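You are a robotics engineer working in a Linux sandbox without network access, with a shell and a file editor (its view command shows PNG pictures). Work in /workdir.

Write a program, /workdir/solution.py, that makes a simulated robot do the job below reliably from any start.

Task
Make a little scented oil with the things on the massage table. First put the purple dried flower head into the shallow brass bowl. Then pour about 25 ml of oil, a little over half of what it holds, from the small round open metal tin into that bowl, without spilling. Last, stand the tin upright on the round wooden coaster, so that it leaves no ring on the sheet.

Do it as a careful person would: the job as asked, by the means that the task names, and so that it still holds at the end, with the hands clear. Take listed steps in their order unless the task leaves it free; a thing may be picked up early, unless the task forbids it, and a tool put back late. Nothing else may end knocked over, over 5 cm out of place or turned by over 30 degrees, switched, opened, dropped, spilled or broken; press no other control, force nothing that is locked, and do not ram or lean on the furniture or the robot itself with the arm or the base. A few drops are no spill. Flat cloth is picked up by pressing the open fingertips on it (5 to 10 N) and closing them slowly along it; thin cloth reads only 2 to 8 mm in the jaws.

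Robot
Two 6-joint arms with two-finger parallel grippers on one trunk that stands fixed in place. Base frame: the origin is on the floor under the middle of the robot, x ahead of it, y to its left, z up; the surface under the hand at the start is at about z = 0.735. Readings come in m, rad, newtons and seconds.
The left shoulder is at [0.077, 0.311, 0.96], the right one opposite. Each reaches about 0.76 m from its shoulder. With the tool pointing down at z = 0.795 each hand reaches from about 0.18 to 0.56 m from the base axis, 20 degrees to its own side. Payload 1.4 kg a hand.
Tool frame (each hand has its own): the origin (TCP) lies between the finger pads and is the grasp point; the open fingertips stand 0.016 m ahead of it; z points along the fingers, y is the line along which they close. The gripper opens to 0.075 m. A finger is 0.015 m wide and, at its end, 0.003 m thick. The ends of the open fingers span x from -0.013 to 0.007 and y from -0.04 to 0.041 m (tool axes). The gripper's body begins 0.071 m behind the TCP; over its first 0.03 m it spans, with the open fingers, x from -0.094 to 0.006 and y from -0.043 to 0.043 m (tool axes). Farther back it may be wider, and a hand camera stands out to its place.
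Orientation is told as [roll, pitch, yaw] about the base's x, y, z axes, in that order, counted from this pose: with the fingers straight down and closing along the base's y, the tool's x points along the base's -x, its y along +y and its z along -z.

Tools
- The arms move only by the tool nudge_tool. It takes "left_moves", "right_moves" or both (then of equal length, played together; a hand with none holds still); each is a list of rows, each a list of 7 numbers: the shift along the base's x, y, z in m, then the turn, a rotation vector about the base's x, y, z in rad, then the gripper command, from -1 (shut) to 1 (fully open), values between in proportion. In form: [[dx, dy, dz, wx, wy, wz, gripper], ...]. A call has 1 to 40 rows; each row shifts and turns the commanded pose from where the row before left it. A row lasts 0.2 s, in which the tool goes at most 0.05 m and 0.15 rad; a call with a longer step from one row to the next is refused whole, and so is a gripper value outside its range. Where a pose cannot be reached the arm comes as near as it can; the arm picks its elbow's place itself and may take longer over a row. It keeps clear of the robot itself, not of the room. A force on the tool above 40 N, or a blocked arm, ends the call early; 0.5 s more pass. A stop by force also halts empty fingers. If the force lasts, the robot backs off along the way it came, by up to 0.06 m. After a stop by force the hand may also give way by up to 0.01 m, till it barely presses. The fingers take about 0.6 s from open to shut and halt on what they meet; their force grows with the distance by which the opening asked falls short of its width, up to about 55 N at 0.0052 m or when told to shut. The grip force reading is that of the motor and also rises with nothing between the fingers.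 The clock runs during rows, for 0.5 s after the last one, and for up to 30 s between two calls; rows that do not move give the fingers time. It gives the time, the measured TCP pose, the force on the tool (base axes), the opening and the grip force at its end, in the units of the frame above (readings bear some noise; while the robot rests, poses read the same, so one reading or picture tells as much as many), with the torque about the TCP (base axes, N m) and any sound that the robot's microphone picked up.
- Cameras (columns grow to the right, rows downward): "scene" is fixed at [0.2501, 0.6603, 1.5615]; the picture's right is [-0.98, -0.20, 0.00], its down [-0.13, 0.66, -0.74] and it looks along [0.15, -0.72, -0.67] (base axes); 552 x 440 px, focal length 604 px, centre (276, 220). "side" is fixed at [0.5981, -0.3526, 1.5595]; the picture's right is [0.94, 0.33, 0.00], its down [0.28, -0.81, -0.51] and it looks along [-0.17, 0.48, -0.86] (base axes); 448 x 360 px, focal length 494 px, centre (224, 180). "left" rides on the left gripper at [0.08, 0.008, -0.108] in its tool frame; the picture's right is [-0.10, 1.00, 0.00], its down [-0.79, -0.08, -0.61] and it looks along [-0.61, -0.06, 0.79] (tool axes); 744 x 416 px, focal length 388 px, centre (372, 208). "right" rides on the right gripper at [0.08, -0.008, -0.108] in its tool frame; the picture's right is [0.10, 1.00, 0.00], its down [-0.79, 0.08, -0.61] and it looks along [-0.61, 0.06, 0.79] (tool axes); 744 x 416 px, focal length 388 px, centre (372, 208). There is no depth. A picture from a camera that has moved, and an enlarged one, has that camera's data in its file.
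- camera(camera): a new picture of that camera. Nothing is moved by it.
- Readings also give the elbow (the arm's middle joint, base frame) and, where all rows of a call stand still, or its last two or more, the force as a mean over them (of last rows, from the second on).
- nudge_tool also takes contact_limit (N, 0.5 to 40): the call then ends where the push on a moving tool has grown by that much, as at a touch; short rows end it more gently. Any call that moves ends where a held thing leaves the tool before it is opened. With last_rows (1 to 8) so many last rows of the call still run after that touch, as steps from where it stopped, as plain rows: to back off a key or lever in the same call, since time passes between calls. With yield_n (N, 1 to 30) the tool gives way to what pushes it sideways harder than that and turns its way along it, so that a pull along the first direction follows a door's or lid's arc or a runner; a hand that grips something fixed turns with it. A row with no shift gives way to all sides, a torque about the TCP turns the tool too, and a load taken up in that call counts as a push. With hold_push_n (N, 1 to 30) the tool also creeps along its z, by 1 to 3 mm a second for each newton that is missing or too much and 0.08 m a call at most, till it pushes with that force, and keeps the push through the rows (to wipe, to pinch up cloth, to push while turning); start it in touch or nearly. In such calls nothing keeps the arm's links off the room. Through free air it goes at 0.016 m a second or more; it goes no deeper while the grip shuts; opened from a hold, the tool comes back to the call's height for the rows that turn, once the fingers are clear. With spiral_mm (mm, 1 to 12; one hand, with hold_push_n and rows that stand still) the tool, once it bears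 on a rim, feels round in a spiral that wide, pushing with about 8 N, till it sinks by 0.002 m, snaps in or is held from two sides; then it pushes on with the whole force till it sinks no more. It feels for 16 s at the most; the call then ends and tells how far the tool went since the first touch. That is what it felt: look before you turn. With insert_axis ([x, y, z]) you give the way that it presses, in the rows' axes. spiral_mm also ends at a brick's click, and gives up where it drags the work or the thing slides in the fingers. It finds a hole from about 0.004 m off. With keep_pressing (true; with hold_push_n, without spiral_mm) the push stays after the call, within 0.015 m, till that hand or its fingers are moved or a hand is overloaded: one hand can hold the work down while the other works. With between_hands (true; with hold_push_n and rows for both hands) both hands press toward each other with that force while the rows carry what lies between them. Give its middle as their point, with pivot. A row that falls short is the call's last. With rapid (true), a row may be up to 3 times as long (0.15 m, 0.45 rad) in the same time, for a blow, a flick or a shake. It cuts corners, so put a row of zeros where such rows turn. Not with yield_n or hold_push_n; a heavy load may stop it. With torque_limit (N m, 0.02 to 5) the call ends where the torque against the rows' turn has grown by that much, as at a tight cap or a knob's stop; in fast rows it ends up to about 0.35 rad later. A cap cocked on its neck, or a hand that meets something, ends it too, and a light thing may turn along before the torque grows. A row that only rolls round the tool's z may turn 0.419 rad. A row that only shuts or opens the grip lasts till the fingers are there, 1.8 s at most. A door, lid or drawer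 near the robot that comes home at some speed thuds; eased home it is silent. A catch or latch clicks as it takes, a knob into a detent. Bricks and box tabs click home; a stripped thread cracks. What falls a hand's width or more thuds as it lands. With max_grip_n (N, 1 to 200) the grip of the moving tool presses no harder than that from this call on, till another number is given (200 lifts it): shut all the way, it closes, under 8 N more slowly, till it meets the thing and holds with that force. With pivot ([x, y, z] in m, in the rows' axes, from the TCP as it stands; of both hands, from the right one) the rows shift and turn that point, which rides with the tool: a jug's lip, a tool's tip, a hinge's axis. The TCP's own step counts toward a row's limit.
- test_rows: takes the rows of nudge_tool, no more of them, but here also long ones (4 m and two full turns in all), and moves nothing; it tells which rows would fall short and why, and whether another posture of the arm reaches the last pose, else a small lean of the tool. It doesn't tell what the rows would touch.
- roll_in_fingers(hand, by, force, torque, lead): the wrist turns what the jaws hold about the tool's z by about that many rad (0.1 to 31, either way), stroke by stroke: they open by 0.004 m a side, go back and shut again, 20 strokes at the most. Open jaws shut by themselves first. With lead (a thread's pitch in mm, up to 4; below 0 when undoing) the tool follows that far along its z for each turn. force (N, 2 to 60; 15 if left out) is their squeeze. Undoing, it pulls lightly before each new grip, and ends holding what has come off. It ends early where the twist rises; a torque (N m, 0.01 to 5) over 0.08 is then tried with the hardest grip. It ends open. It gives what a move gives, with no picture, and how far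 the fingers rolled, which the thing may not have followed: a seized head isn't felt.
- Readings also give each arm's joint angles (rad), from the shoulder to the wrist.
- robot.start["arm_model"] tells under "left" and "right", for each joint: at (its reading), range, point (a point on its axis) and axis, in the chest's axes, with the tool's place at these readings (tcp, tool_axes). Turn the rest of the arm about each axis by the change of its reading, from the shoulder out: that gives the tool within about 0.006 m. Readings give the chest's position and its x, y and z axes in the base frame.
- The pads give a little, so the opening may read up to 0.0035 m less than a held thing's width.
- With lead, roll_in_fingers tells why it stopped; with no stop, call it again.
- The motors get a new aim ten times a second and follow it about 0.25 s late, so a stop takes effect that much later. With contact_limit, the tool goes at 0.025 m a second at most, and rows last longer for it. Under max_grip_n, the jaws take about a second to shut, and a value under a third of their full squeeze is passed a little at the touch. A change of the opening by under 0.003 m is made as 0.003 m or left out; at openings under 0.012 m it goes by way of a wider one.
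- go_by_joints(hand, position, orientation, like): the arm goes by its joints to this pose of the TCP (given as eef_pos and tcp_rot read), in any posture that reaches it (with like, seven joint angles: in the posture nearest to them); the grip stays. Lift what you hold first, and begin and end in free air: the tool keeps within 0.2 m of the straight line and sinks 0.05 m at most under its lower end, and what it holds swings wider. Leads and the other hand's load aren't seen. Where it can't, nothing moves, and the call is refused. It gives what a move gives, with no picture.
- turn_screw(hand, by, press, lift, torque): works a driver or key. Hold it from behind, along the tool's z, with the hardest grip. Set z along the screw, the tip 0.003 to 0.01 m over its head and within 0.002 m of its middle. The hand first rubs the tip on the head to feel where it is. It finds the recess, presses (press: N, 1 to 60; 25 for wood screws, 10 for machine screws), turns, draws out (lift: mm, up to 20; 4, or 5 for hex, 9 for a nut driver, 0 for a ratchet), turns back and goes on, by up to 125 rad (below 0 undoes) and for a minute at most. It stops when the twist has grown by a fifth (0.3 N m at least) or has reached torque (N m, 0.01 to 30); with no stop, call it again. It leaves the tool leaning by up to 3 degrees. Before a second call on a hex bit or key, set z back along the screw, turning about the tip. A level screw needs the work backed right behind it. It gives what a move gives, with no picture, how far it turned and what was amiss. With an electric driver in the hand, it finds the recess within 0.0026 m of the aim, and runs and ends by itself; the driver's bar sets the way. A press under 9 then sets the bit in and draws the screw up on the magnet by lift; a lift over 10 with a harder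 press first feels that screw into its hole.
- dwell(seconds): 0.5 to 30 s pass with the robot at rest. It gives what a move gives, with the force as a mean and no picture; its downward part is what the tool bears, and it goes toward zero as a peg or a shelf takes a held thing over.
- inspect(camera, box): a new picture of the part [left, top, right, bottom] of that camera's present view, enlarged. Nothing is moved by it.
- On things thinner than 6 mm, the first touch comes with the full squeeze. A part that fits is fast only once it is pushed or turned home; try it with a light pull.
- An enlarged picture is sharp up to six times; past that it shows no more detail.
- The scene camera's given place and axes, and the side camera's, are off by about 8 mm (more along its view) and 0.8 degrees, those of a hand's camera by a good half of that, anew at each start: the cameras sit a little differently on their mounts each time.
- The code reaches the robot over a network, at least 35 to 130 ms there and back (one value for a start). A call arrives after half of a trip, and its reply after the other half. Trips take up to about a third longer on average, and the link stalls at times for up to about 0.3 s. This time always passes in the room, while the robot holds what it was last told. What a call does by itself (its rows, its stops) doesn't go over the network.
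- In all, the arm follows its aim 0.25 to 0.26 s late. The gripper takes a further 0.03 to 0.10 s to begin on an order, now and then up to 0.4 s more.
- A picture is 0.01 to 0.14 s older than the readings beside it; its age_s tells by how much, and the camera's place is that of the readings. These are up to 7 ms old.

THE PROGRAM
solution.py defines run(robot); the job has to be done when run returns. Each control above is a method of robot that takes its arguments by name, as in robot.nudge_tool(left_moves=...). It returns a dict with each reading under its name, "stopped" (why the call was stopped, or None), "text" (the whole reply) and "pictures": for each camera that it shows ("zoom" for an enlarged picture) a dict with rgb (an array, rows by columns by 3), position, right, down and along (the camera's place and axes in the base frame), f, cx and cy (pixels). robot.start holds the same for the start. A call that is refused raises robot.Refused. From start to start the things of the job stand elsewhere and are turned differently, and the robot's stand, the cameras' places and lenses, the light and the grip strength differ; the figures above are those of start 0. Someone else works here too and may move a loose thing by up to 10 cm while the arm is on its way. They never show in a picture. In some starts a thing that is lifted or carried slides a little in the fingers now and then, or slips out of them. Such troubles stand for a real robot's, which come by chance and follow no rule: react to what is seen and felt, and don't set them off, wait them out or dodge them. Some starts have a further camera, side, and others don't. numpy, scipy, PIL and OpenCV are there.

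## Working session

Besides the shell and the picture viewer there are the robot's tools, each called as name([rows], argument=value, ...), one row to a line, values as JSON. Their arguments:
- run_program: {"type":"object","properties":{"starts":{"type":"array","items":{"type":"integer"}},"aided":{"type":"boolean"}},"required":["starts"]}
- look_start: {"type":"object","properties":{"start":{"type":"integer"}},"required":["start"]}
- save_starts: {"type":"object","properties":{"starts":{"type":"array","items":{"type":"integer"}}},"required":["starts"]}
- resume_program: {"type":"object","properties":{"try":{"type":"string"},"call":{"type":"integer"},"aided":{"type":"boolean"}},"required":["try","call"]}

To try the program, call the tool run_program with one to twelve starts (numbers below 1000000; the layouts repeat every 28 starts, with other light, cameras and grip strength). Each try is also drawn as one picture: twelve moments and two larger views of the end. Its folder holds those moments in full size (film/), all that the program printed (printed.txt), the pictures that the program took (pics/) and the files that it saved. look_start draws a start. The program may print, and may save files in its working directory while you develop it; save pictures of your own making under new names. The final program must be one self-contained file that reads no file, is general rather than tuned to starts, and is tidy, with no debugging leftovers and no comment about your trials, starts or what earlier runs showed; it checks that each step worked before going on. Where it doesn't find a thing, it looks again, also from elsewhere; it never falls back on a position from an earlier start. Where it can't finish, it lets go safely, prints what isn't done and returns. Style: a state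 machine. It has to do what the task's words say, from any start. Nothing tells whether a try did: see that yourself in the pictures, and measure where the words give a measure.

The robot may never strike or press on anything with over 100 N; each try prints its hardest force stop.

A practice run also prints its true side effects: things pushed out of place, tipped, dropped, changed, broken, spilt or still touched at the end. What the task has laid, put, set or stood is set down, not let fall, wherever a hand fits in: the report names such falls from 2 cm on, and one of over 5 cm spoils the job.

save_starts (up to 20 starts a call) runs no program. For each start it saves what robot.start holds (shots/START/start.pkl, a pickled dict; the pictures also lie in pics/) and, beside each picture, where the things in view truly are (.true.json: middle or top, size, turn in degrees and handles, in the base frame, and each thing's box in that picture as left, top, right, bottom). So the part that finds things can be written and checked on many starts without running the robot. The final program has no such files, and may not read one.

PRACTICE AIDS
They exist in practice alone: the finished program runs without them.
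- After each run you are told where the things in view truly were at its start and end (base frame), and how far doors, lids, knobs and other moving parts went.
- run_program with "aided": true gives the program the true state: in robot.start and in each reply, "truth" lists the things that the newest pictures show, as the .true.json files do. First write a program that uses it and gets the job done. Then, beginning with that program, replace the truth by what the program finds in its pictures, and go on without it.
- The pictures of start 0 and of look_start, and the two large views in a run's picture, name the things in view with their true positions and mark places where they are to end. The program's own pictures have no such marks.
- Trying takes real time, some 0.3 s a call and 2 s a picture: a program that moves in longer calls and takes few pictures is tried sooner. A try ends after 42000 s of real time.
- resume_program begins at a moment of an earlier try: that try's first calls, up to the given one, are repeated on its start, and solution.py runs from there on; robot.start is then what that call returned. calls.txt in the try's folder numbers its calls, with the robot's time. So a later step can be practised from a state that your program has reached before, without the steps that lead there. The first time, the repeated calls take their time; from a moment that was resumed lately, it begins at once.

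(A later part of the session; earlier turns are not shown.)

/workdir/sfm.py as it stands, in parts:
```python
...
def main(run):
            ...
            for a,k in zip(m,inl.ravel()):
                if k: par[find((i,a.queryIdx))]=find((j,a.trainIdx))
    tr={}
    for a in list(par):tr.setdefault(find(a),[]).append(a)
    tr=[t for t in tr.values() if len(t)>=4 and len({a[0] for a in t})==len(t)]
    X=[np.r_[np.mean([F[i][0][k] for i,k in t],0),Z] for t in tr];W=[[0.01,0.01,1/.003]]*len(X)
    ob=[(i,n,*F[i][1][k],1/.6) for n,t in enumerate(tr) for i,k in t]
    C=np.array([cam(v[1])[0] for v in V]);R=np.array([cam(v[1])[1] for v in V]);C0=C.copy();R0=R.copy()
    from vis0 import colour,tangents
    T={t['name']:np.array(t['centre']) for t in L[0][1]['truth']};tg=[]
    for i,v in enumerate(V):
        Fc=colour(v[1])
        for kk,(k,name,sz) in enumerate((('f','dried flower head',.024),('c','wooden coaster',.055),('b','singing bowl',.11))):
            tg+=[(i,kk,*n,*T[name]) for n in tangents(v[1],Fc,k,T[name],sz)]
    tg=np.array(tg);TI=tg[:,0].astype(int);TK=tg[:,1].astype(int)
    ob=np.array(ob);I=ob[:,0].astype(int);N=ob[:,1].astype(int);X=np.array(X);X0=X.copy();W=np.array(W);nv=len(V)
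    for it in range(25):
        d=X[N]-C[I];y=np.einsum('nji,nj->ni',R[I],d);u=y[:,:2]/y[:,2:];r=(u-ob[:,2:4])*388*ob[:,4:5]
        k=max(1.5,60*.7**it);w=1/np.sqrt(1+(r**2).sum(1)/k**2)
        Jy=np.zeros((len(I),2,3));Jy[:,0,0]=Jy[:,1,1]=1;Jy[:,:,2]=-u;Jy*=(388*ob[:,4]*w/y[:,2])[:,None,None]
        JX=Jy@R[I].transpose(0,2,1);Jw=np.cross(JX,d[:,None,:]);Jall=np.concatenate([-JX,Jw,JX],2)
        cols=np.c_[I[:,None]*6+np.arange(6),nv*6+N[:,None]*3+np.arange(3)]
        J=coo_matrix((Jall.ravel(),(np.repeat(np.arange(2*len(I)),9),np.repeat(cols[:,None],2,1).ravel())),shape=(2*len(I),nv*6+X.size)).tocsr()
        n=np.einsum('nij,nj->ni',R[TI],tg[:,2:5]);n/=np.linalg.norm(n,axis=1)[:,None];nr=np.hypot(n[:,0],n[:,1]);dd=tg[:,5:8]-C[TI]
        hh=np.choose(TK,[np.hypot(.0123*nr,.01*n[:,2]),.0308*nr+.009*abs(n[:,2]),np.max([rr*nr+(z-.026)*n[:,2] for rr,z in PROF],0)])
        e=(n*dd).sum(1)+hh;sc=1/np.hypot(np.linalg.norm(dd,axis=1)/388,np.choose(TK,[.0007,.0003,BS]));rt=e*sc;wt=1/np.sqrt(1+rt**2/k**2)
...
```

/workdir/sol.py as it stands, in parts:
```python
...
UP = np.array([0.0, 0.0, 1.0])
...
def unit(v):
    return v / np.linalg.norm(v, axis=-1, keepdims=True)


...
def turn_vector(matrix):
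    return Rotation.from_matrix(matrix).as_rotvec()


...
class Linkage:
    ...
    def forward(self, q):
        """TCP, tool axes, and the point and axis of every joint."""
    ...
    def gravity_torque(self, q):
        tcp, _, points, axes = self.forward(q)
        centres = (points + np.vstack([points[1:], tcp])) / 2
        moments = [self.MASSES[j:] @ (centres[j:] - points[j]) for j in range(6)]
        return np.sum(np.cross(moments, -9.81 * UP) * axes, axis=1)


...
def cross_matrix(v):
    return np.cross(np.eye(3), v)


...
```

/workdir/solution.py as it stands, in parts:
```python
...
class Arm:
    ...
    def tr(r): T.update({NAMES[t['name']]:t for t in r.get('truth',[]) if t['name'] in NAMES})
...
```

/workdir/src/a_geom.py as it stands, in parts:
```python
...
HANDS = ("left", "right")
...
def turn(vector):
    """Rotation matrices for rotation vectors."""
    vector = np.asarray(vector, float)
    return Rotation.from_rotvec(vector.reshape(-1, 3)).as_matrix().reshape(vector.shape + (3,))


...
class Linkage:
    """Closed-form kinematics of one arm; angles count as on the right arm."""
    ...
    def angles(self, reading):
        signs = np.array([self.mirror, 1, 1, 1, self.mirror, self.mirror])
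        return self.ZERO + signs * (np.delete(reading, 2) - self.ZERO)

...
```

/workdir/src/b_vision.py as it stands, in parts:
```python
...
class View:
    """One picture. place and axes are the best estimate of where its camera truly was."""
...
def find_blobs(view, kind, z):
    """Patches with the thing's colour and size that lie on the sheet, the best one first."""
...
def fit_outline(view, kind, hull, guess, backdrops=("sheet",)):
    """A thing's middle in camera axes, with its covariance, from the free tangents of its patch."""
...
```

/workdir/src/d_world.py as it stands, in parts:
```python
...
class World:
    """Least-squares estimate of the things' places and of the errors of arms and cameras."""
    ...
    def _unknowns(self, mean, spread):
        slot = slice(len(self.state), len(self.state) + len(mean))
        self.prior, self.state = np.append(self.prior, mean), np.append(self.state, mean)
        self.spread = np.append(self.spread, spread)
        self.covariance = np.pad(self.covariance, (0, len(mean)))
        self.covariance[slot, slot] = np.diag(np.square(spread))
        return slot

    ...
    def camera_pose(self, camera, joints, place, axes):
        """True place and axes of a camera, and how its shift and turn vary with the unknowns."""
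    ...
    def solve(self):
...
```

```bash
cd /workdir; for s in 4 9; do grep -v '\[\] \[' runs/005_start$s/dev.txt | sed "s/array//g; s/'size': \[[^]]*\], //g; s/'name': '[a-z ]*', //g" | cut -c1-170; done
```

```text
scene 3 57 [([-2.3,  9.7,  0.2]), ([-5.2,  7.3,  0.2]), ([ 1.6, 12.2,  0.2])] 
right 6 57 [([4.3, 6.5, 0.3]), ([1.9, 4.4, 0.3]), ([7.3, 8.4, 0.3])] [ 0.1  0.   0.1  0.5 -0.2  0.8]
left 9 57 [([3.5, 2.7, 0.1]), ([1.3, 1.5, 0.1]), ([6. , 3.6, 0.1])] [ 0.1 -0.5 -0.3 -0.  -0.6  2.6]
side 12 57 [([ 4.3,  1.6, -0. ]), ([ 2.9,  0.3, -0. ]), ([ 5.8,  2.4, -0. ])] 
left 15 57 [([-1. , -1.1, -0.5]), ([-2.1, -2.8, -0.5]), ([ 0.2,  0.5, -0.5])] [ 0.6 -0.4 -0.3  0.7  0.6  2.7]
left 17 57 [([-3.6, -1.6, -0.5]), ([-4.2, -3.1, -0.5]), ([-3.1,  0.4, -0.5])] [ 0.6 -0.4 -0.4  1.1  0.7  2.5]
left 20 57 [([-4.7, -2.3, -0.4]), ([-5.1, -3.7, -0.4]), ([-4.6, -0.3, -0.4])] [ 0.5 -0.5 -0.2  1.1  0.8  2.5]
left 23 57 [([-3.5, -2.4, -0.1]), ([-3.7, -4. , -0.1]), ([-3.5, -0.3, -0.1])] [ 0.4 -0.7 -0.1  0.9  0.7  2.4]
left 25 57 [([-4.4, -2.3,  0.5]), ([-4.8, -3.7,  0.5]), ([-4.4, -0.4,  0.5])] [ 0.5 -0.6 -0.3  1.2  0.7  2.4]
flower 0.0229 3.0 {'centre': [0.359, 0.226, 0.745], 'yaw': 51.0, 'tilt': 0, 'foot_top_z': [0.735, 0.755]}
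in hand [-4.5  1.6  9.4] 0.0229
left 26 57 [([-5. , -2.1,  0.3])] [ 0.5 -0.6 -0.3  1.2  0.8  2.4]
{'centre': [0.384, -0.017, 0.753], 'yaw': 11.0, 'tilt': 12, 'foot_top_z': [0.739, 0.766]}
{'centre': [0.386, -0.019, 0.749], 'yaw': 12.0, 'tilt': 0, 'foot_top_z': [0.739, 0.759]}
right 28 57 [([-7. , -2. , -0.2]), ([-8.1, -2.4, -0.2]), ([-34.1, 244.3,  -4.2])] [-0.9 -0.5  0.2  1.6 -0.7 -1. ]
right 29 57 [([-8. , -2.8, -0.2]), ([-9.5, -3.5, -0.2]), ([-34.6, 243.5,  -4.2])] [-0.9 -0.5  0.1  2.  -0.7 -0.8]
-39 is not a number from 0 to 416
right 31 57 [([-8. , -2. , -0.5]), ([-9.7, -2.1, -0.5]), ([-34.8, 244. ,  -4.5])] [-0.8 -0.5  0.3  1.6 -1.  -0.9]
right 32 57 [([-8.5, -2.1, -0.5]), ([-10.5,  -2.2,  -0.5]), ([-35.1, 243.7,  -4.5])] [-0.7 -0.5  0.3  1.6 -0.9 -0.8]
right 32 57 [([-8.5, -2.1, -0.5]), ([-10.5,  -2.2,  -0.5])] [-0.7 -0.5  0.3  1.6 -0.9 -0.8]
right 32 57 [([-8.5, -2.1, -0.5]), ([-10.5,  -2.2,  -0.5])] [-0.7 -0.5  0.3  1.6 -0.9 -0.8]
lean 0.35
{'centre': [0.356, -0.191, 0.748], 'yaw': -146.0, 'tilt': 0, 'foot_top_z': [0.735, 0.761]} [0.8, 0.8, 1.3]
tin 0.0589 15.7 {'centre': [0.357, -0.193, 0.748], 'yaw': -146.0, 'tilt': 0, 'foot_top_z': [0.735, 0.761]}
hold [-5.7 -2.1  7. ]
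left 32 57 [([-10.5,  -2.2,  -0.5])] [ 0.2 -0.6  0.   1.2  0.8  2.2]
carry 153.8 0.34 [-1.9 -5.4  6.1] 3 ["right joints allow a turn about the tool's z of", "left joints allow a turn about the tool's z of", 'left_mean force', 'right_mean f
tilt14 159.1 13.66 [-1.2 -6.   4.1] 11 ["right joints allow a turn about the tool's z of", "left joints allow a turn about the tool's z of", 'left_mean force', 'right_mea
tilt18 166.8 17.56 [-0.8 -6.3  3.5] 15 ["right joints allow a turn about the tool's z of", "left joints allow a turn about the tool's z of", 'left_mean force', 'right_mea
tilt22 174.5 21.62 [-1.5 -5.   3.7] 19 ["right joints allow a turn about the tool's z of", "left joints allow a turn about the tool's z of", 'left_mean force', 'right_mea
tilt0 185.8 0.4 [-0.6 -5.3  7.2] 2 ["right joints allow a turn about the tool's z of", "left joints allow a turn about the tool's z of", 'left_mean force', 'right_mean fo
tilt26 198.0 25.23 [-2.2 -6.   2.3] 22 ["right joints allow a turn about the tool's z of", "left joints allow a turn about the tool's z of", 'left_mean force', 'right_mea
tilt0 210.1 0.21 [-0.8 -5.6  7.3] 3 ["right joints allow a turn about the tool's z of", "left joints allow a turn about the tool's z of", 'left_mean force', 'right_mean f
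tilt31 223.2 30.19 [-1.5 -6.1  1.5] 27 ["right joints allow a turn about the tool's z of", "left joints allow a turn about the tool's z of", 'left_mean force', 'right_mea
tilt0 236.4 0.43 [-0.6 -5.7  7.2] 2 ["right joints allow a turn about the tool's z of", "left joints allow a turn about the tool's z of", 'left_mean force', 'right_mean f
over 260.0 0.03 [-5.7  1.7  5.6] 3 ["right joints allow a turn about the tool's z of", "left joints allow a turn about the tool's z of", 'left_mean force', 'right_mean fo
down 262.9 0.77 [-5.2  1.1  6. ] 4 ["right joints allow a turn about the tool's z of", "left joints allow a turn about the tool's z of", 'left_mean force', 'right_mean fo
{'centre': [0.478, -0.224, 0.767], 'yaw': -159.0, 'tilt': 4, 'foot_top_z': [0.752, 0.782]}
{'centre': [0.477, -0.223, 0.766], 'yaw': -160.0, 'tilt': 0, 'foot_top_z': [0.753, 0.779]} {'centre': [0.489, -0.225, 0.744], 'yaw': 61.0, 'tilt': 0, 'foot_top_z': [0.735
scene 3 57 [([-10.9,  -4.5,  -0.4]), ([-8.9,  2.2, -0.4]), ([-15.6,  -6. ,  -0.4])] 
right 6 57 [([-11. ,   0.2,  -0.2]), ([-10.9,   4.5,  -0.2]), ([-15.4,   0.2,  -0.2])] [ 0.   0.1  0.1 -0.7  0.5 -2. ]
left 8 57 [([-8.4, -0.8, -0.4]), ([-7.1,  3.9, -0.4]), ([-13.2,  -1.6,  -0.4])] [-0.2 -0.   0.2  1.3  0.6  2.6]
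side 11 57 [([-1.1,  0.5, -0.5]), ([-1.1,  2.2, -0.5]), ([-2.1,  1.6, -0.5])] 
left 13 57 [([-4.1,  0.8, -0.7]), ([-3.4,  2.5, -0.7]), ([-5.3,  2.9, -0.7])] [-0.  -0.1 -0.2  1.4  0.   3.4]
left 14 57 [([-4.5, -0.1, -1.2]), ([-3.7,  1.3, -1.2]), ([-5.5,  2.2, -1.2])] [ 0.1 -0.1 -0.3  1.4  0.1  3.7]
left 16 57 [([-5.3,  0.4, -0.8]), ([-5. ,  1.9, -0.8]), ([-6.3,  2.4, -0.8])] [ 0.2 -0.  -0.3  1.5  0.2  3.7]
left 18 57 [([-4.3,  0.5, -0.5]), ([-4.1,  1.5, -0.5]), ([-4.8,  2.8, -0.5])] [ 0.4  0.  -0.5  1.6  0.2  4. ]
left 20 57 [([-5.4,  0.5, -0.3]), ([-5.3,  1.5, -0.3]), ([-5.8,  2.8, -0.3])] [ 0.5  0.  -0.6  1.7  0.3  4.1]
flower 0.0199 3.4 {'centre': [0.394, 0.147, 0.745], 'yaw': 150.0, 'tilt': 0, 'foot_top_z': [0.735, 0.755]}
in hand [-6.1 -1.2  9.2] 0.0199
left 21 57 [([-5.8,  1.1, -0.4])] [ 0.5  0.1 -0.5  1.7  0.3  4.1]
{'centre': [0.389, -0.132, 0.751], 'yaw': 112.0, 'tilt': 12, 'foot_top_z': [0.738, 0.764]}
{'centre': [0.39, -0.134, 0.749], 'yaw': 112.0, 'tilt': 0, 'foot_top_z': [0.739, 0.759]}
right 23 57 [([-3.4,  2.4, -0.9]), ([-3.9,  5.5, -0.9]), ([ -0.6, 285.2,  -4.9])] [ 0.3 -1.1  0.1 -0.1 -0.3 -1.1]
right 24 57 [([-3.2,  2.3, -1.2]), ([-3.3,  5.3, -1.2]), ([ -0.4, 285.2,  -5.2])] [ 0.5 -1.1  0.2 -0.2 -0.1 -1. ]
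-3 is not a number from 0 to 744
right 26 57 [([-2.9,  2.8, -0.8]), ([-2.9,  6.4, -0.8]), ([ -0.3, 285.5,  -4.8])] [ 0.5 -1.   0.3 -0.4 -0.2 -1.1]
right 28 57 [([-2.3,  3.5, -0.2]), ([-2.5,  5.6, -0.2]), ([  0.3, 286. ,  -4.2])] [ 0.6 -1.2  0.3 -0.3 -0.3 -0.8]
-52 is not a number from 0 to 744
right 29 57 [([-2.7,  3.2, -0.7]), ([-2.6,  5.3, -0.7])] [ 0.6 -1.2  0.2 -0.3 -0.2 -0.8]
right 30 57 [([-3. ,  3.4, -0.4]), ([-3. ,  5.3, -0.4])] [ 0.5 -1.1  0.2 -0.2 -0.3 -0.9]
lean 0.7500000000000003
{'centre': [0.467, -0.39, 0.748], 'yaw': 13.0, 'tilt': 0, 'foot_top_z': [0.735, 0.761]} [0.6, -0.6, 2.2]
tin 0.0589 9.5 {'centre': [0.467, -0.393, 0.748], 'yaw': 14.0, 'tilt': 0, 'foot_top_z': [0.735, 0.761]}
hold [ 0.5 -3.2  7.7]
left 31 57 [([-1.8,  4.6, -1.3])] [ 0.9  0.3 -0.8  1.7  0.3  4.1]
carry 159.4 0.09 [ 0.6 -5.   8. ] 0 ["right joints allow a turn about the tool's z of", "left joints allow a turn about the tool's z of", 'left_mean force', 'right_mean f
tilt14 165.1 14.3 [-1.1 -4.8  7.1] 14 ["right joints allow a turn about the tool's z of", "left joints allow a turn about the tool's z of", 'left_mean force', 'right_mean
tilt18 173.2 18.02 [ 0.3 -4.1  6.9] 18 ["right joints allow a turn about the tool's z of", "left joints allow a turn about the tool's z of", 'left_mean force', 'right_mea
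tilt22 181.4 22.25 [-0.8 -5.1  6.8] 22 ["right joints allow a turn about the tool's z of", "left joints allow a turn about the tool's z of", 'left_mean force', 'right_mea
tilt0 193.1 0.78 [ 0.2 -5.1  7.2] 1 ["right joints allow a turn about the tool's z of", "left joints allow a turn about the tool's z of", 'left_mean force', 'right_mean f
tilt26 205.6 26.31 [-0.  -3.6  5.9] 26 ["right joints allow a turn about the tool's z of", "left joints allow a turn about the tool's z of", 'left_mean force', 'right_mea
tilt0 218.2 0.67 [ 0.6 -5.   7.7] 1 ["right joints allow a turn about the tool's z of", "left joints allow a turn about the tool's z of", 'left_mean force', 'right_mean f
tilt31 231.7 31.34 [-1.2 -4.   6.2] 31 ["right joints allow a turn about the tool's z of", "left joints allow a turn about the tool's z of", 'left_mean force', 'right_mea
tilt0 245.4 0.53 [ 1.8 -5.1  7.5] 1 ["right joints allow a turn about the tool's z of", "left joints allow a turn about the tool's z of", 'left_mean force', 'right_mean f
over 272.6 0.19 [-1.1 -9.9  4.7] 0 ["right joints allow a turn about the tool's z of", "left joints allow a turn about the tool's z of", 'left_mean force', 'right_mean fo
down 275.9 0.85 [-2.4 -9.7  4.5] 1 ["right joints allow a turn about the tool's z of", "left joints allow a turn about the tool's z of", 'left_mean force', 'right_mean fo
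{'centre': [0.722, -0.314, 0.777], 'yaw': 25.0, 'tilt': 1, 'foot_top_z': [0.763, 0.791]}
{'centre': [0.723, -0.314, 0.766], 'yaw': 25.0, 'tilt': 0, 'foot_top_z': [0.753, 0.779]} {'centre': [0.721, -0.312, 0.744], 'yaw': -134.0, 'tilt': 0, 'foot_top_z': [0.735
```

View /workdir/runs/005_start4/film.png

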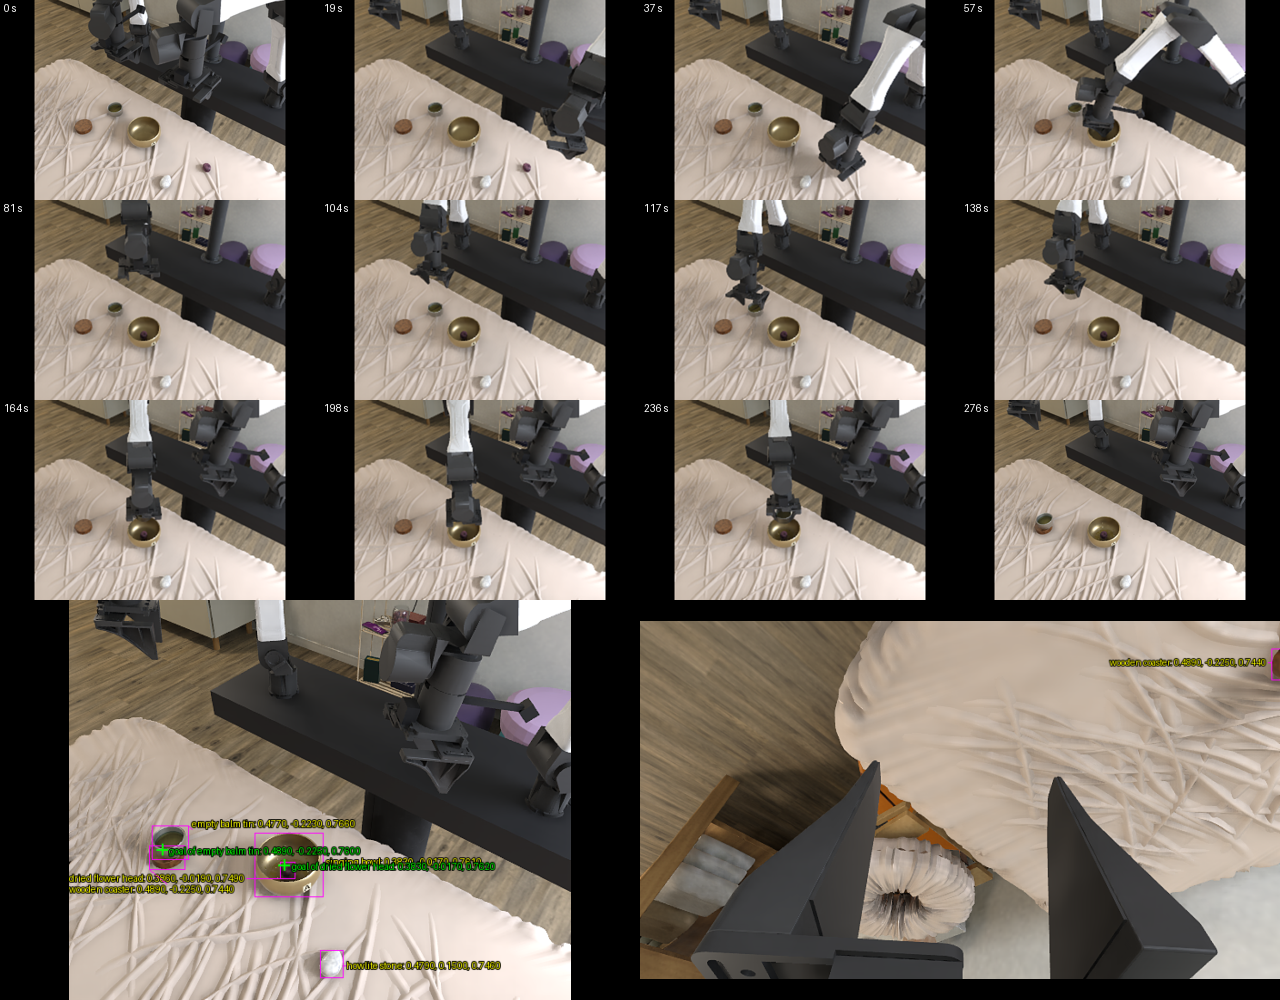

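```bash
cd /workdir && cat src/a_geom.py src/b_vision.py src/d_world.py src/e_arm.py > sol.py && python3 - <<'E'
s=open('sfm.py').read()
a=s.index("    from vis0 import")
s=s[:a]+'''    import sol
    T={t['name']:np.array(t['centre']) for t in L[0][1]['truth']};sg=[]
    for i,v in enumerate(V):
        vw=sol.View(v[0],v[1])
        for k,name in(('flower','dried flower head'),('coaster','wooden coaster'),('bowl','singing bowl')):
            for b in sol.find_blobs(vw,k,T[name][2]):
                f=np.linalg.norm(b.place-T[name])<.12 and sol.fit_outline(vw,k,b.hull,b.place)
                if f: sg.append((i,k,T[name],*f,b.fullness));break
    st={k:v for k,v in L[0][1].items() if k!='pictures'}
    pickle.dump((st,[(v[0],v[2][v[0]+'_joint angles']) for v in V],C,R,np.array(X),np.array(ob),sg),open(run+'/tracks.pkl','wb'))
for r in sys.argv[1:]: main(r)
'''
open('tracks.py','w').write(s)
E
python3 tracks.py runs/003_start2 runs/003_start3 runs/003_start12
cat > ba.py <<'E'
from sol import *
import pickle,sys,scipy.sparse as sp,scipy.sparse.linalg as spl
np.set_printoptions(precision=2,suppress=True,linewidth=200)
for run in sys.argv[1:]:
 for intr in (0,1):
  st,V,C0,R0,X,ob,sg=pickle.load(open(run+'/tracks.pkl','rb'))
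  W=World({h:Linkage(h,st) for h in HANDS},HANDS);K={h:W._unknowns(np.zeros(4),np.array([.05,.1,.05,.05])*(intr or 1e-5)) for h in HANDS}
  nz=[W._unknowns(np.zeros(6),[.001]*3+[.002]*3) for v in V];n=len(W.state)
  I=ob[:,0].astype(int);N=ob[:,1].astype(int);X0=X.copy();KI=np.array([K[v[0]].start for v in V])[I]
  for it in range(14):
    C=[];R=[];S=[]
    for i,(h,q) in enumerate(V):
        c,r,s=W.camera_pose(h,W.linkages[h].angles(q),C0[i],R0[i]);e=W.state[nz[i]];s[:,nz[i]]=np.eye(6);C.append(c+e[:3]);R.append(turn(e[3:])@r);S.append(s)
    C=np.array(C);R=np.array(R);S=sp.csr_matrix(np.vstack(S));k=W.state[KI[:,None]+np.arange(4)]
    d=X[N]-C[I];y=np.einsum('nji,nj->ni',R[I],d);u=y[:,:2]/y[:,2:];r2=(u**2).sum(1,keepdims=True);r=(u*(1+k[:,:1]+k[:,1:2]*r2)+k[:,2:]-ob[:,2:4])*388/.6
    w=1/np.sqrt(1+(r**2).sum(1)/max(1.5,60*.5**it)**2);g=(388/.6*w)[:,None,None]
    Jy=np.zeros((len(I),2,3));Jy[:,0,0]=Jy[:,1,1]=1;Jy[:,:,2]=-u;Jy*=g/y[:,2,None,None]
    JX=Jy@R[I].transpose(0,2,1);Jw=np.cross(JX,d[:,None,:]);Jk=np.concatenate([u[...,None],(u*r2)[...,None],np.tile(np.eye(2),(len(I),1,1))],2)*g
    def M(J,c0,nc): m=J.shape[2];return sp.coo_matrix((J.ravel(),(np.repeat(np.arange(2*len(I)),m),np.repeat((c0[:,None]+np.arange(m))[:,None],2,1).ravel())),shape=(2*len(I),nc)).tocsr()
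    J=sp.hstack([M(np.concatenate([-JX,Jw],2),I*6,len(V)*6)@S+M(Jk,KI,n),M(JX,N*3,X.size)]).tocsr()
    pw=np.r_[W.spread**-2,np.tile([1,1,.005**-2],len(X))];X0[:,2]=np.median(X[:,2]) if it>2 else .738;pr=np.r_[W.state-W.prior,(X-X0).ravel()]
    dx=-np.linalg.solve((J.T@J+sp.diags(pw)).toarray(),J.T@(r*w[:,None]).ravel()+pw*pr);W.state+=dx[:n];X+=dx[n:].reshape(-1,3)
  print(run,intr,'res',round(np.median(np.linalg.norm(r,axis=1))*.6,3),'z',np.median(X[:,2]).round(4),'slope',np.degrees(np.linalg.lstsq(np.c_[X[:,:2],X[:,0]*0+1],X[:,2])[0][:2]),'nz',np.std([W.state[s] for s in nz],0)*1e3)
  for h in HANDS: print('  ',h,np.degrees(W.state[W.offsets[h]]),W.state[W.mounts[h]]*1e3,'K%',W.state[K[h]]*100,np.degrees(W.state[W.sag[h]]))
  for kind in('flower','coaster','bowl'):
    E=[]
    for i,kk,T,l,cov,fu in sg:
        if kk!=kind: continue
        k=W.state[K[V[i][0]]];u=l[:2]/l[2]-k[2:];u=u/(1+k[0]+k[1]*(u@u));ray=R[i]@np.r_[u,1];t=(T[2]-C[i][2])/ray[2];E.append(np.r_[(C[i]+t*ray-T)[:2]*1e3,(l[2]/((T-C[i])@R[i])[2]-1)*100,cov[2,2]**.5/l[2]*100])
    print('     ',kind,np.median(E,0),np.std(E,0))
E
time python3 ba.py runs/003_start2 runs/003_start3 runs/003_start12
```

```text
runs/003_start2 0 res 0.558 z 0.7328 slope [-0.38 -0.05] nz [0.56 0.64 0.4  0.86 0.93 2.15]
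   left [-0.3   0.03  0.16 -2.61  1.61  3.41] [ 0.42  3.84  1.89 -6.9   5.5   5.26] K% [-0.  0. -0.  0.] [0.   0.04 0.05 0.23 0.42 0.14]
   right [-0.45 -0.78  0.52 -0.84  0.56  3.03] [ 4.81 -7.63  4.43  3.13  1.67  0.65] K% [-0. -0.  0.  0.] [ 0.    0.06  0.08  0.38  0.53 -0.15]
      flower [-1.37 -6.64 -4.06  8.06] [1.95 4.55 3.52 0.64]
      coaster [-6.07 -6.51  1.13  3.26] [2.37 5.87 1.69 0.66]
      bowl [-2.57 -2.41  1.44  1.67] [1.97 4.78 1.01 0.28]
runs/003_start2 1 res 0.56 z 0.7328 slope [-0.37 -0.04] nz [0.56 0.64 0.4  0.86 0.94 2.03]
   left [-0.32  0.09  0.13 -2.57  1.6   3.39] [ 0.64  3.99  2.37 -5.95  6.01  5.6 ] K% [-0.29  0.19  0.11 -0.12] [0.   0.04 0.04 0.22 0.43 0.14]
   right [-0.49 -0.73  0.57 -0.9   0.59  3.04] [ 5.31 -7.67  5.03  3.5   2.23  0.95] K% [-0.26 -0.22  0.15 -0.06] [ 0.    0.05  0.07  0.35  0.44 -0.1 ]
      flower [-1.17 -6.62 -3.84  8.06] [1.89 4.52 3.53 0.64]
      coaster [-5.79 -6.77  1.45  3.26] [2.37 5.86 1.71 0.66]
      bowl [-2.39 -2.52  1.71  1.67] [1.96 4.72 1.01 0.28]
runs/003_start3 0 res 0.513 z 0.735 slope [-0.48 -0.05] nz [0.5  0.74 0.46 1.22 0.75 2.07]
   left [ 0.22 -0.48  0.31  1.66  0.29  3.77] [ 0.49 -3.21  1.14 -3.01  1.8   2.18] K% [-0. -0. -0. -0.] [0.   0.04 0.07 0.31 0.23 0.21]
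   right [ 1.04 -0.75  0.77  0.26  2.02 -0.48] [-1.56  0.1  12.42 -5.12 -1.38 -0.73] K% [-0. -0.  0.  0.] [0.   0.06 0.04 0.28 0.3  0.1 ]
      flower [-13.18   0.37  -8.3    8.44] [1.34 2.77 4.89 0.64]
      coaster [-13.9    1.84   0.25   4.07] [2.22 3.92 1.9  0.97]
      bowl [-11.41   1.98  -2.67   1.66] [2.36 4.44 1.83 0.95]
runs/003_start3 1 res 0.51 z 0.7355 slope [-0.45 -0.05] nz [0.47 0.74 0.41 1.15 0.73 2.03]
   left [ 0.25 -0.5   0.42  1.58  0.23  3.8 ] [ 0.27 -2.68  2.52  0.51  0.13  1.01] K% [-0.63 -0.08 -0.26 -0.39] [0.   0.04 0.07 0.3  0.24 0.19]
   right [ 1.04 -0.76  0.83  0.24  2.04 -0.47] [-1.05  0.17 12.48 -6.91 -1.09 -0.7 ] K% [-0.16 -0.24  0.12  0.17] [0.   0.06 0.03 0.27 0.15 0.16]
      flower [-12.97   1.45  -7.95   8.44] [1.28 2.36 4.73 0.64]
      coaster [-12.79   1.75   0.29   4.07] [2.39 3.81 1.89 0.97]
      bowl [-11.04   2.36  -2.35   1.66] [2.29 4.06 1.76 0.95]
runs/003_start12 0 res 0.516 z 0.739 slope [-0.14 -0.03] nz [0.68 0.72 0.53 1.06 1.07 2.06]
   left [-1.61 -0.7  -0.31 -0.1  -1.55 -0.11] [0.74 1.94 7.13 8.04 1.04 0.5 ] K% [-0.  0. -0.  0.] [0.   0.06 0.07 0.41 0.23 0.02]
   right [-0.11 -0.33 -0.44  3.02  2.1   0.02] [  1.18  -5.33   5.49   6.11 -10.51  -8.12] K% [-0. -0. -0.  0.] [0.   0.04 0.01 0.42 0.57 0.08]
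      flower [ 0.33  0.18 -5.    8.97] [0.99 0.65 5.87 1.53]
      coaster [ -4.49 -10.48  -2.77   3.69] [0.66 1.3  2.45 0.95]
      bowl [-2.17 -4.59 -1.59  1.89] [1.42 2.14 1.43 0.76]
runs/003_start12 1 res 0.514 z 0.7391 slope [-0.13 -0.02] nz [0.67 0.72 0.54 1.07 1.08 2.02]
   left [-1.64 -0.69 -0.33 -0.05 -1.58 -0.13] [0.48 2.2  6.37 5.65 1.17 0.68] K% [ 0.06  0.06 -0.02  0.3 ] [0.   0.06 0.05 0.43 0.21 0.03]
   right [-0.17 -0.32 -0.34  2.98  2.1   0.  ] [  1.1   -5.37   5.99   6.43 -10.53  -8.13] K% [-0.28 -0.19 -0.02 -0.06] [ 0.    0.04 -0.    0.39  0.49  0.12]
      flower [ 0.44  0.25 -4.74  8.97] [1.12 0.77 5.99 1.53]
      coaster [ -4.02 -11.28  -2.62   3.69] [0.66 1.29 2.35 0.95]
      bowl [-2.02 -4.9  -1.65  1.89] [1.45 2.17 1.33 0.76]
real	0m18.288s
user	0m16.595s
sys	0m1.860s
```

```bash
cd /workdir && cat > ba2.py <<'E'
from sol import *
import pickle,sys,scipy.sparse as sp
# free poses anchored on truth -> quadratic form over all pose errors
for run in sys.argv[1:]:
  st,V,C0,R0,X,ob,sg=pickle.load(open(run+'/tracks.pkl','rb'));n=6*len(V)
  I=ob[:,0].astype(int);N=ob[:,1].astype(int);X0=X.copy();C=C0.copy();R=R0.copy();X0[:,2]=.738
  for it in range(18):
    d=X[N]-C[I];y=np.einsum('nji,nj->ni',R[I],d);u=y[:,:2]/y[:,2:];r=(u-ob[:,2:4])*388/.6
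    w=1/np.sqrt(1+(r**2).sum(1)/max(1.5,60*.5**it)**2);g=(388/.6*w)[:,None,None]
    Jy=np.zeros((len(I),2,3));Jy[:,0,0]=Jy[:,1,1]=1;Jy[:,:,2]=-u;Jy*=g/y[:,2,None,None]
    JX=Jy@R[I].transpose(0,2,1);Jw=np.cross(JX,d[:,None,:])
    def M(J,c0,nc): m=J.shape[2];return sp.coo_matrix((J.ravel(),(np.repeat(np.arange(2*len(I)),m),np.repeat((c0[:,None]+np.arange(m))[:,None],2,1).ravel())),shape=(2*len(I),nc)).tocsr()
    J=sp.hstack([M(np.concatenate([-JX,Jw],2),I*6,n),M(JX,N*3,X.size)]).tocsr()
    pw=np.r_[np.zeros(n),np.tile([1,1,.006**-2],len(X))];H=(J.T@J+sp.diags(pw)).toarray();b=J.T@(r*w[:,None]).ravel()+pw*np.r_[np.zeros(n),(X-X0).ravel()];E={}
    for i,k,T,l,cov,fu in sg:
        e=(T-C[i])@R[i]-l;A=R[i].T@np.hstack([-np.eye(3),cross_matrix(T-C[i])]);Wt=np.linalg.inv(cov+.0004**2*np.eye(3));Wt/=1+e@Wt@e/max(2,100*.5**it)**2;s=slice(6*i,6*i+6);H[s,s]+=A.T@Wt@A;b[s]+=A.T@Wt@e
        a=unit(T-C[i]);sd=unit(np.cross(UP,a));E.setdefault(k,[]).append(np.array([a,sd,np.cross(a,sd)])@R[i]@-e*1e3)
    dx=-np.linalg.solve(H+10*np.eye(len(H)),b);dc=dx[:n].reshape(-1,6);C+=dc[:,:3];R=turn(dc[:,3:])@R;X+=dx[n:].reshape(-1,3)
  Hs=H[:n,:n]-H[:n,n:]@np.linalg.solve(H[n:,n:],H[n:,:n])
  print(run,np.median(X[:,2]),np.degrees(np.linalg.lstsq(np.c_[X[:,:2],X[:,0]*0+1],X[:,2])[0][:2]),{k:(np.median(v,0).round(2),np.std(v,0).round(2)) for k,v in E.items()})
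  pickle.dump((st,V,C0,R0,C,R,Hs),open(run+'/poses.pkl','wb'))
E
python3 ba2.py runs/003_start2 runs/003_start3 runs/003_start12
cat > fit2.py <<'E'
from sol import *
import pickle,sys
from scipy.optimize import minimize
np.set_printoptions(precision=2,suppress=True,linewidth=200)
D=[]
for run in sys.argv[1:]:
    st,V,C0,R0,C,R,H=pickle.load(open(run+'/poses.pkl','rb'));G={};prev={};n=len(V)
    y=np.c_[C-C0,turn_vector(R@R0.transpose(0,2,1))].ravel()
    for i,(h,q) in enumerate(V):
        L=Linkage(h,st);q=L.angles(q);p,Q,pts,ax=L.forward(q);c=(C0[i]+C[i])/2;J=np.vstack([np.cross(ax,c-pts).T,ax.T]);tau=L.gravity_torque(q);dq=np.tanh((q-prev.get(h,q))/.02);prev[h]=q
        rot=lambda o,A:np.vstack([np.cross(A.T,c-o).T,A]);tr=lambda A:np.vstack([A,0*A]);g={}
        for j in range(6):
            g[f'off{j}']=J[:,j:j+1];g[f'play{j}']=J[:,j:j+1]*dq[j];g[f'gain{j}']=J[:,j:j+1]*(q[j]-[0,.5,1.5,.8,1.57,0][j]);g[f'wave{j}']=J[:,j:j+1]*[np.sin(2*q[j]),np.cos(2*q[j])]
            g[f'rand{j}']=J[:,j:j+1]*np.eye(n)[i]
            if j: g[f'sag{j}']=J[:,j:j+1]*tau[j]
        g.update(mt=tr(R0[i][:,:2]),mz=tr(R0[i][:,2:]),mr=rot(c,R0[i]),bt=tr(np.eye(3)),br=rot(pts[0],np.eye(3)[:,:2]),tcprot=rot(p,Q),wrot=rot(p,np.eye(3)),link=tr(unit(np.diff(pts[:5],axis=0)).T),
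          twist=np.hstack([rot(pts[j],np.array([unit(pts[j+1]-pts[j]),np.cross(ax[j],unit(pts[j+1]-pts[j]))]).T) for j in(1,2,3)]))
        for k,v in g.items(): G.setdefault(k,[]).append(np.hstack([v*(h=='left'),v*(h=='right')]))
    G={k:np.vstack(v) for k,v in G.items()};D.append((y,np.linalg.inv(H+np.eye(len(H))),G,{k:v@v.T for k,v in G.items()}))
keys=list(G)
def nll(x):
    t=0;g=np.zeros(len(x))
    for y,S,G,K in D:
        M=S*np.exp(2*x[-1])+sum(K[k]*np.exp(2*x[i]) for i,k in enumerate(keys));Mi=np.linalg.inv(M);a=Mi@y;t+=y@a+np.linalg.slogdet(M)[1];B=Mi-np.outer(a,a)
        g+=2*np.exp(2*x)*np.array([(B*K[k]).sum() for k in keys]+[(B*S).sum()])
    return t,g
r=minimize(nll,np.r_[np.full(len(keys),-6.),0],jac=True,method='L-BFGS-B',bounds=[(-12,1)]*(len(keys)+1));x=r.x;print('noise scale',np.exp(x[-1]))
for i,k in enumerate(keys):
    z=x.copy();z[i]=-14;dl=nll(z)[0]-r.fun
    if dl>1: print(k,'sd',round(np.exp(x[i])*1e3,2),'dchi',round(dl,1),np.hstack([np.exp(2*x[i])*G[k].T@np.linalg.solve(S*np.exp(2*x[-1])+sum(K[kk]*np.exp(2*x[j]) for j,kk in enumerate(keys)),y) for y,S,G,K in D])[:18]*1e3 if 'rand' not in k else '')
E
time python3 fit2.py runs/003_start2 runs/003_start3 runs/003_start12
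```

```text
runs/003_start2 0.7384052566894066 [0.03854381 0.05626891] {'flower': (array([-16.07,   0.17,  -0.05]), array([16.22,  0.19,  0.22])), 'coaster': (array([ 0.46, -0.09, -0.25]), array([7.66, 0.53, 0.33])), 'bowl': (array([2.21, 0.11, 0.06]), array([3.32, 0.61, 0.54]))}
runs/003_start3 0.7378605668462559 [-0.04132055  0.00560824] {'flower': (array([-18.23,   0.18,   0.03]), array([13.99,  0.34,  0.24])), 'coaster': (array([ 6.95,  0.05, -0.03]), array([10.39,  0.61,  0.4 ])), 'bowl': (array([ 1.03, -0.05, -0.02]), array([6.73, 0.79, 0.89]))}
runs/003_start12 0.7376677265670878 [0.0644085  0.00136166] {'coaster': (array([-0.83,  0.02,  0.1 ]), array([8.01, 0.56, 0.48])), 'bowl': (array([ 1.26, -0.05,  0.1 ]), array([3.91, 0.95, 0.82])), 'flower': (array([-12.41,   0.6 ,  -0.05]), array([25.07,  0.43,  0.51]))}
noise scale 1.3098117851200457
off0 sd 6.5 dchi 53.9 [ 1.12 -4.11 -0.49  6.29 -9.11  9.35]
play0 sd 2.49 dchi 531.7 [-2.42 -2.37 -2.56 -2.84 -1.87 -2.69]
wave0 sd 1.19 dchi 4.9 [-0.33  0.14 -0.19  1.32 -0.38 -0.7   0.93  0.29  1.47 -0.94 -0.58  1.52]
rand0 sd 0.87 dchi 598.0 
off1 sd 4.41 dchi 4.3 [ 2.25 -5.7  -0.13  2.76 -0.52 -3.92]
play1 sd 0.64 dchi 67.2 [-0.51 -0.36 -0.81 -0.58 -0.3  -0.86]
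rand1 sd 0.24 dchi 2.2 
sag1 sd 0.82 dchi 156.3 [0.67 0.75 0.84 1.02 0.77 0.69]
off2 sd 11.65 dchi 117.2 [10.7   7.63 12.83 17.98  5.03 -8.65]
off3 sd 32.15 dchi 771.8 [-49.05 -11.36  26.33  -3.68  -6.51  53.53]
wave3 sd 1.18 dchi 3.2 [ 0.02  0.76  0.9  -0.62  0.35  0.49  1.1  -0.26  1.2  -0.01 -0.53 -1.4 ]
rand3 sd 1.09 dchi 478.3 
sag3 sd 5.63 dchi 47.6 [-0.34  7.57  0.75  5.36  4.14  7.83]
off4 sd 26.53 dchi 1502.6 [ 29.87   8.45   4.61  35.37 -25.65  36.16]
play4 sd 1.13 dchi 107.1 [-1.38 -1.05 -1.16 -0.65 -0.71 -1.38]
wave4 sd 2.34 dchi 3.7 [ 0.35  0.57  3.31 -1.05  0.46  0.17  0.89 -1.4   3.99 -0.27  1.56  0.03]
rand4 sd 0.25 dchi 1.4 
sag4 sd 6.98 dchi 7.8 [3.27 1.88 3.08 8.65 3.05 9.3 ]
off5 sd 41.88 dchi 396.4 [58.31 52.   64.49 -8.05 -4.84 -5.36]
play5 sd 0.52 dchi 8.1 [-0.6  -0.1  -0.39 -0.5  -0.54 -0.37]
gain5 sd 1.62 dchi 1.7 [-1.02 -0.26 -1.87 -0.13 -1.01  1.52]
wave5 sd 0.9 dchi 4.9 [-0.79 -0.34  0.51 -0.39 -1.02  0.4   0.4  -0.04 -0.55  0.47 -0.21  1.27]
sag5 sd 20.65 dchi 3.2 [13.45 10.56 19.16  2.25  1.04 25.27]
mt sd 3.28 dchi 352.6 [ 0.4   3.93  4.98 -6.6   0.8  -2.73 -1.19 -1.21  1.25  0.1   1.02 -5.09]
mz sd 7.69 dchi 1247.2 [ 3.9   4.82  2.17 13.8   9.17  5.85]
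mr sd 4.82 dchi 263.3 [-5.95  2.16  2.84  0.96  1.92  1.76 -1.09 -0.47  0.61 -4.01 -0.17 -0.06  7.18 -2.31 -2.18  2.63 -8.91 -6.89]
bt sd 3.96 dchi 509.9 [-5.9   1.32  2.32 -2.11  1.95 -0.09  9.37 -0.84 -1.92  3.14  3.79  1.28 -0.14 -1.1  -2.15  8.24  2.46 -3.31]
br sd 10.9 dchi 231.7 [  6.17 -14.56  -0.41  -8.13  -0.14 -17.49  -0.16 -20.39  -0.19 -17.32  -4.1   -3.78]
twist sd 0.81 dchi 8.5 [-0.06 -0.55  0.18  0.23 -0.09  0.02  0.16 -1.12 -0.04 -0.41  0.38 -0.2   0.3  -0.57 -0.34  0.56 -0.03  0.04]
real	0m15.076s
user	0m29.412s
sys	0m0.359s
```

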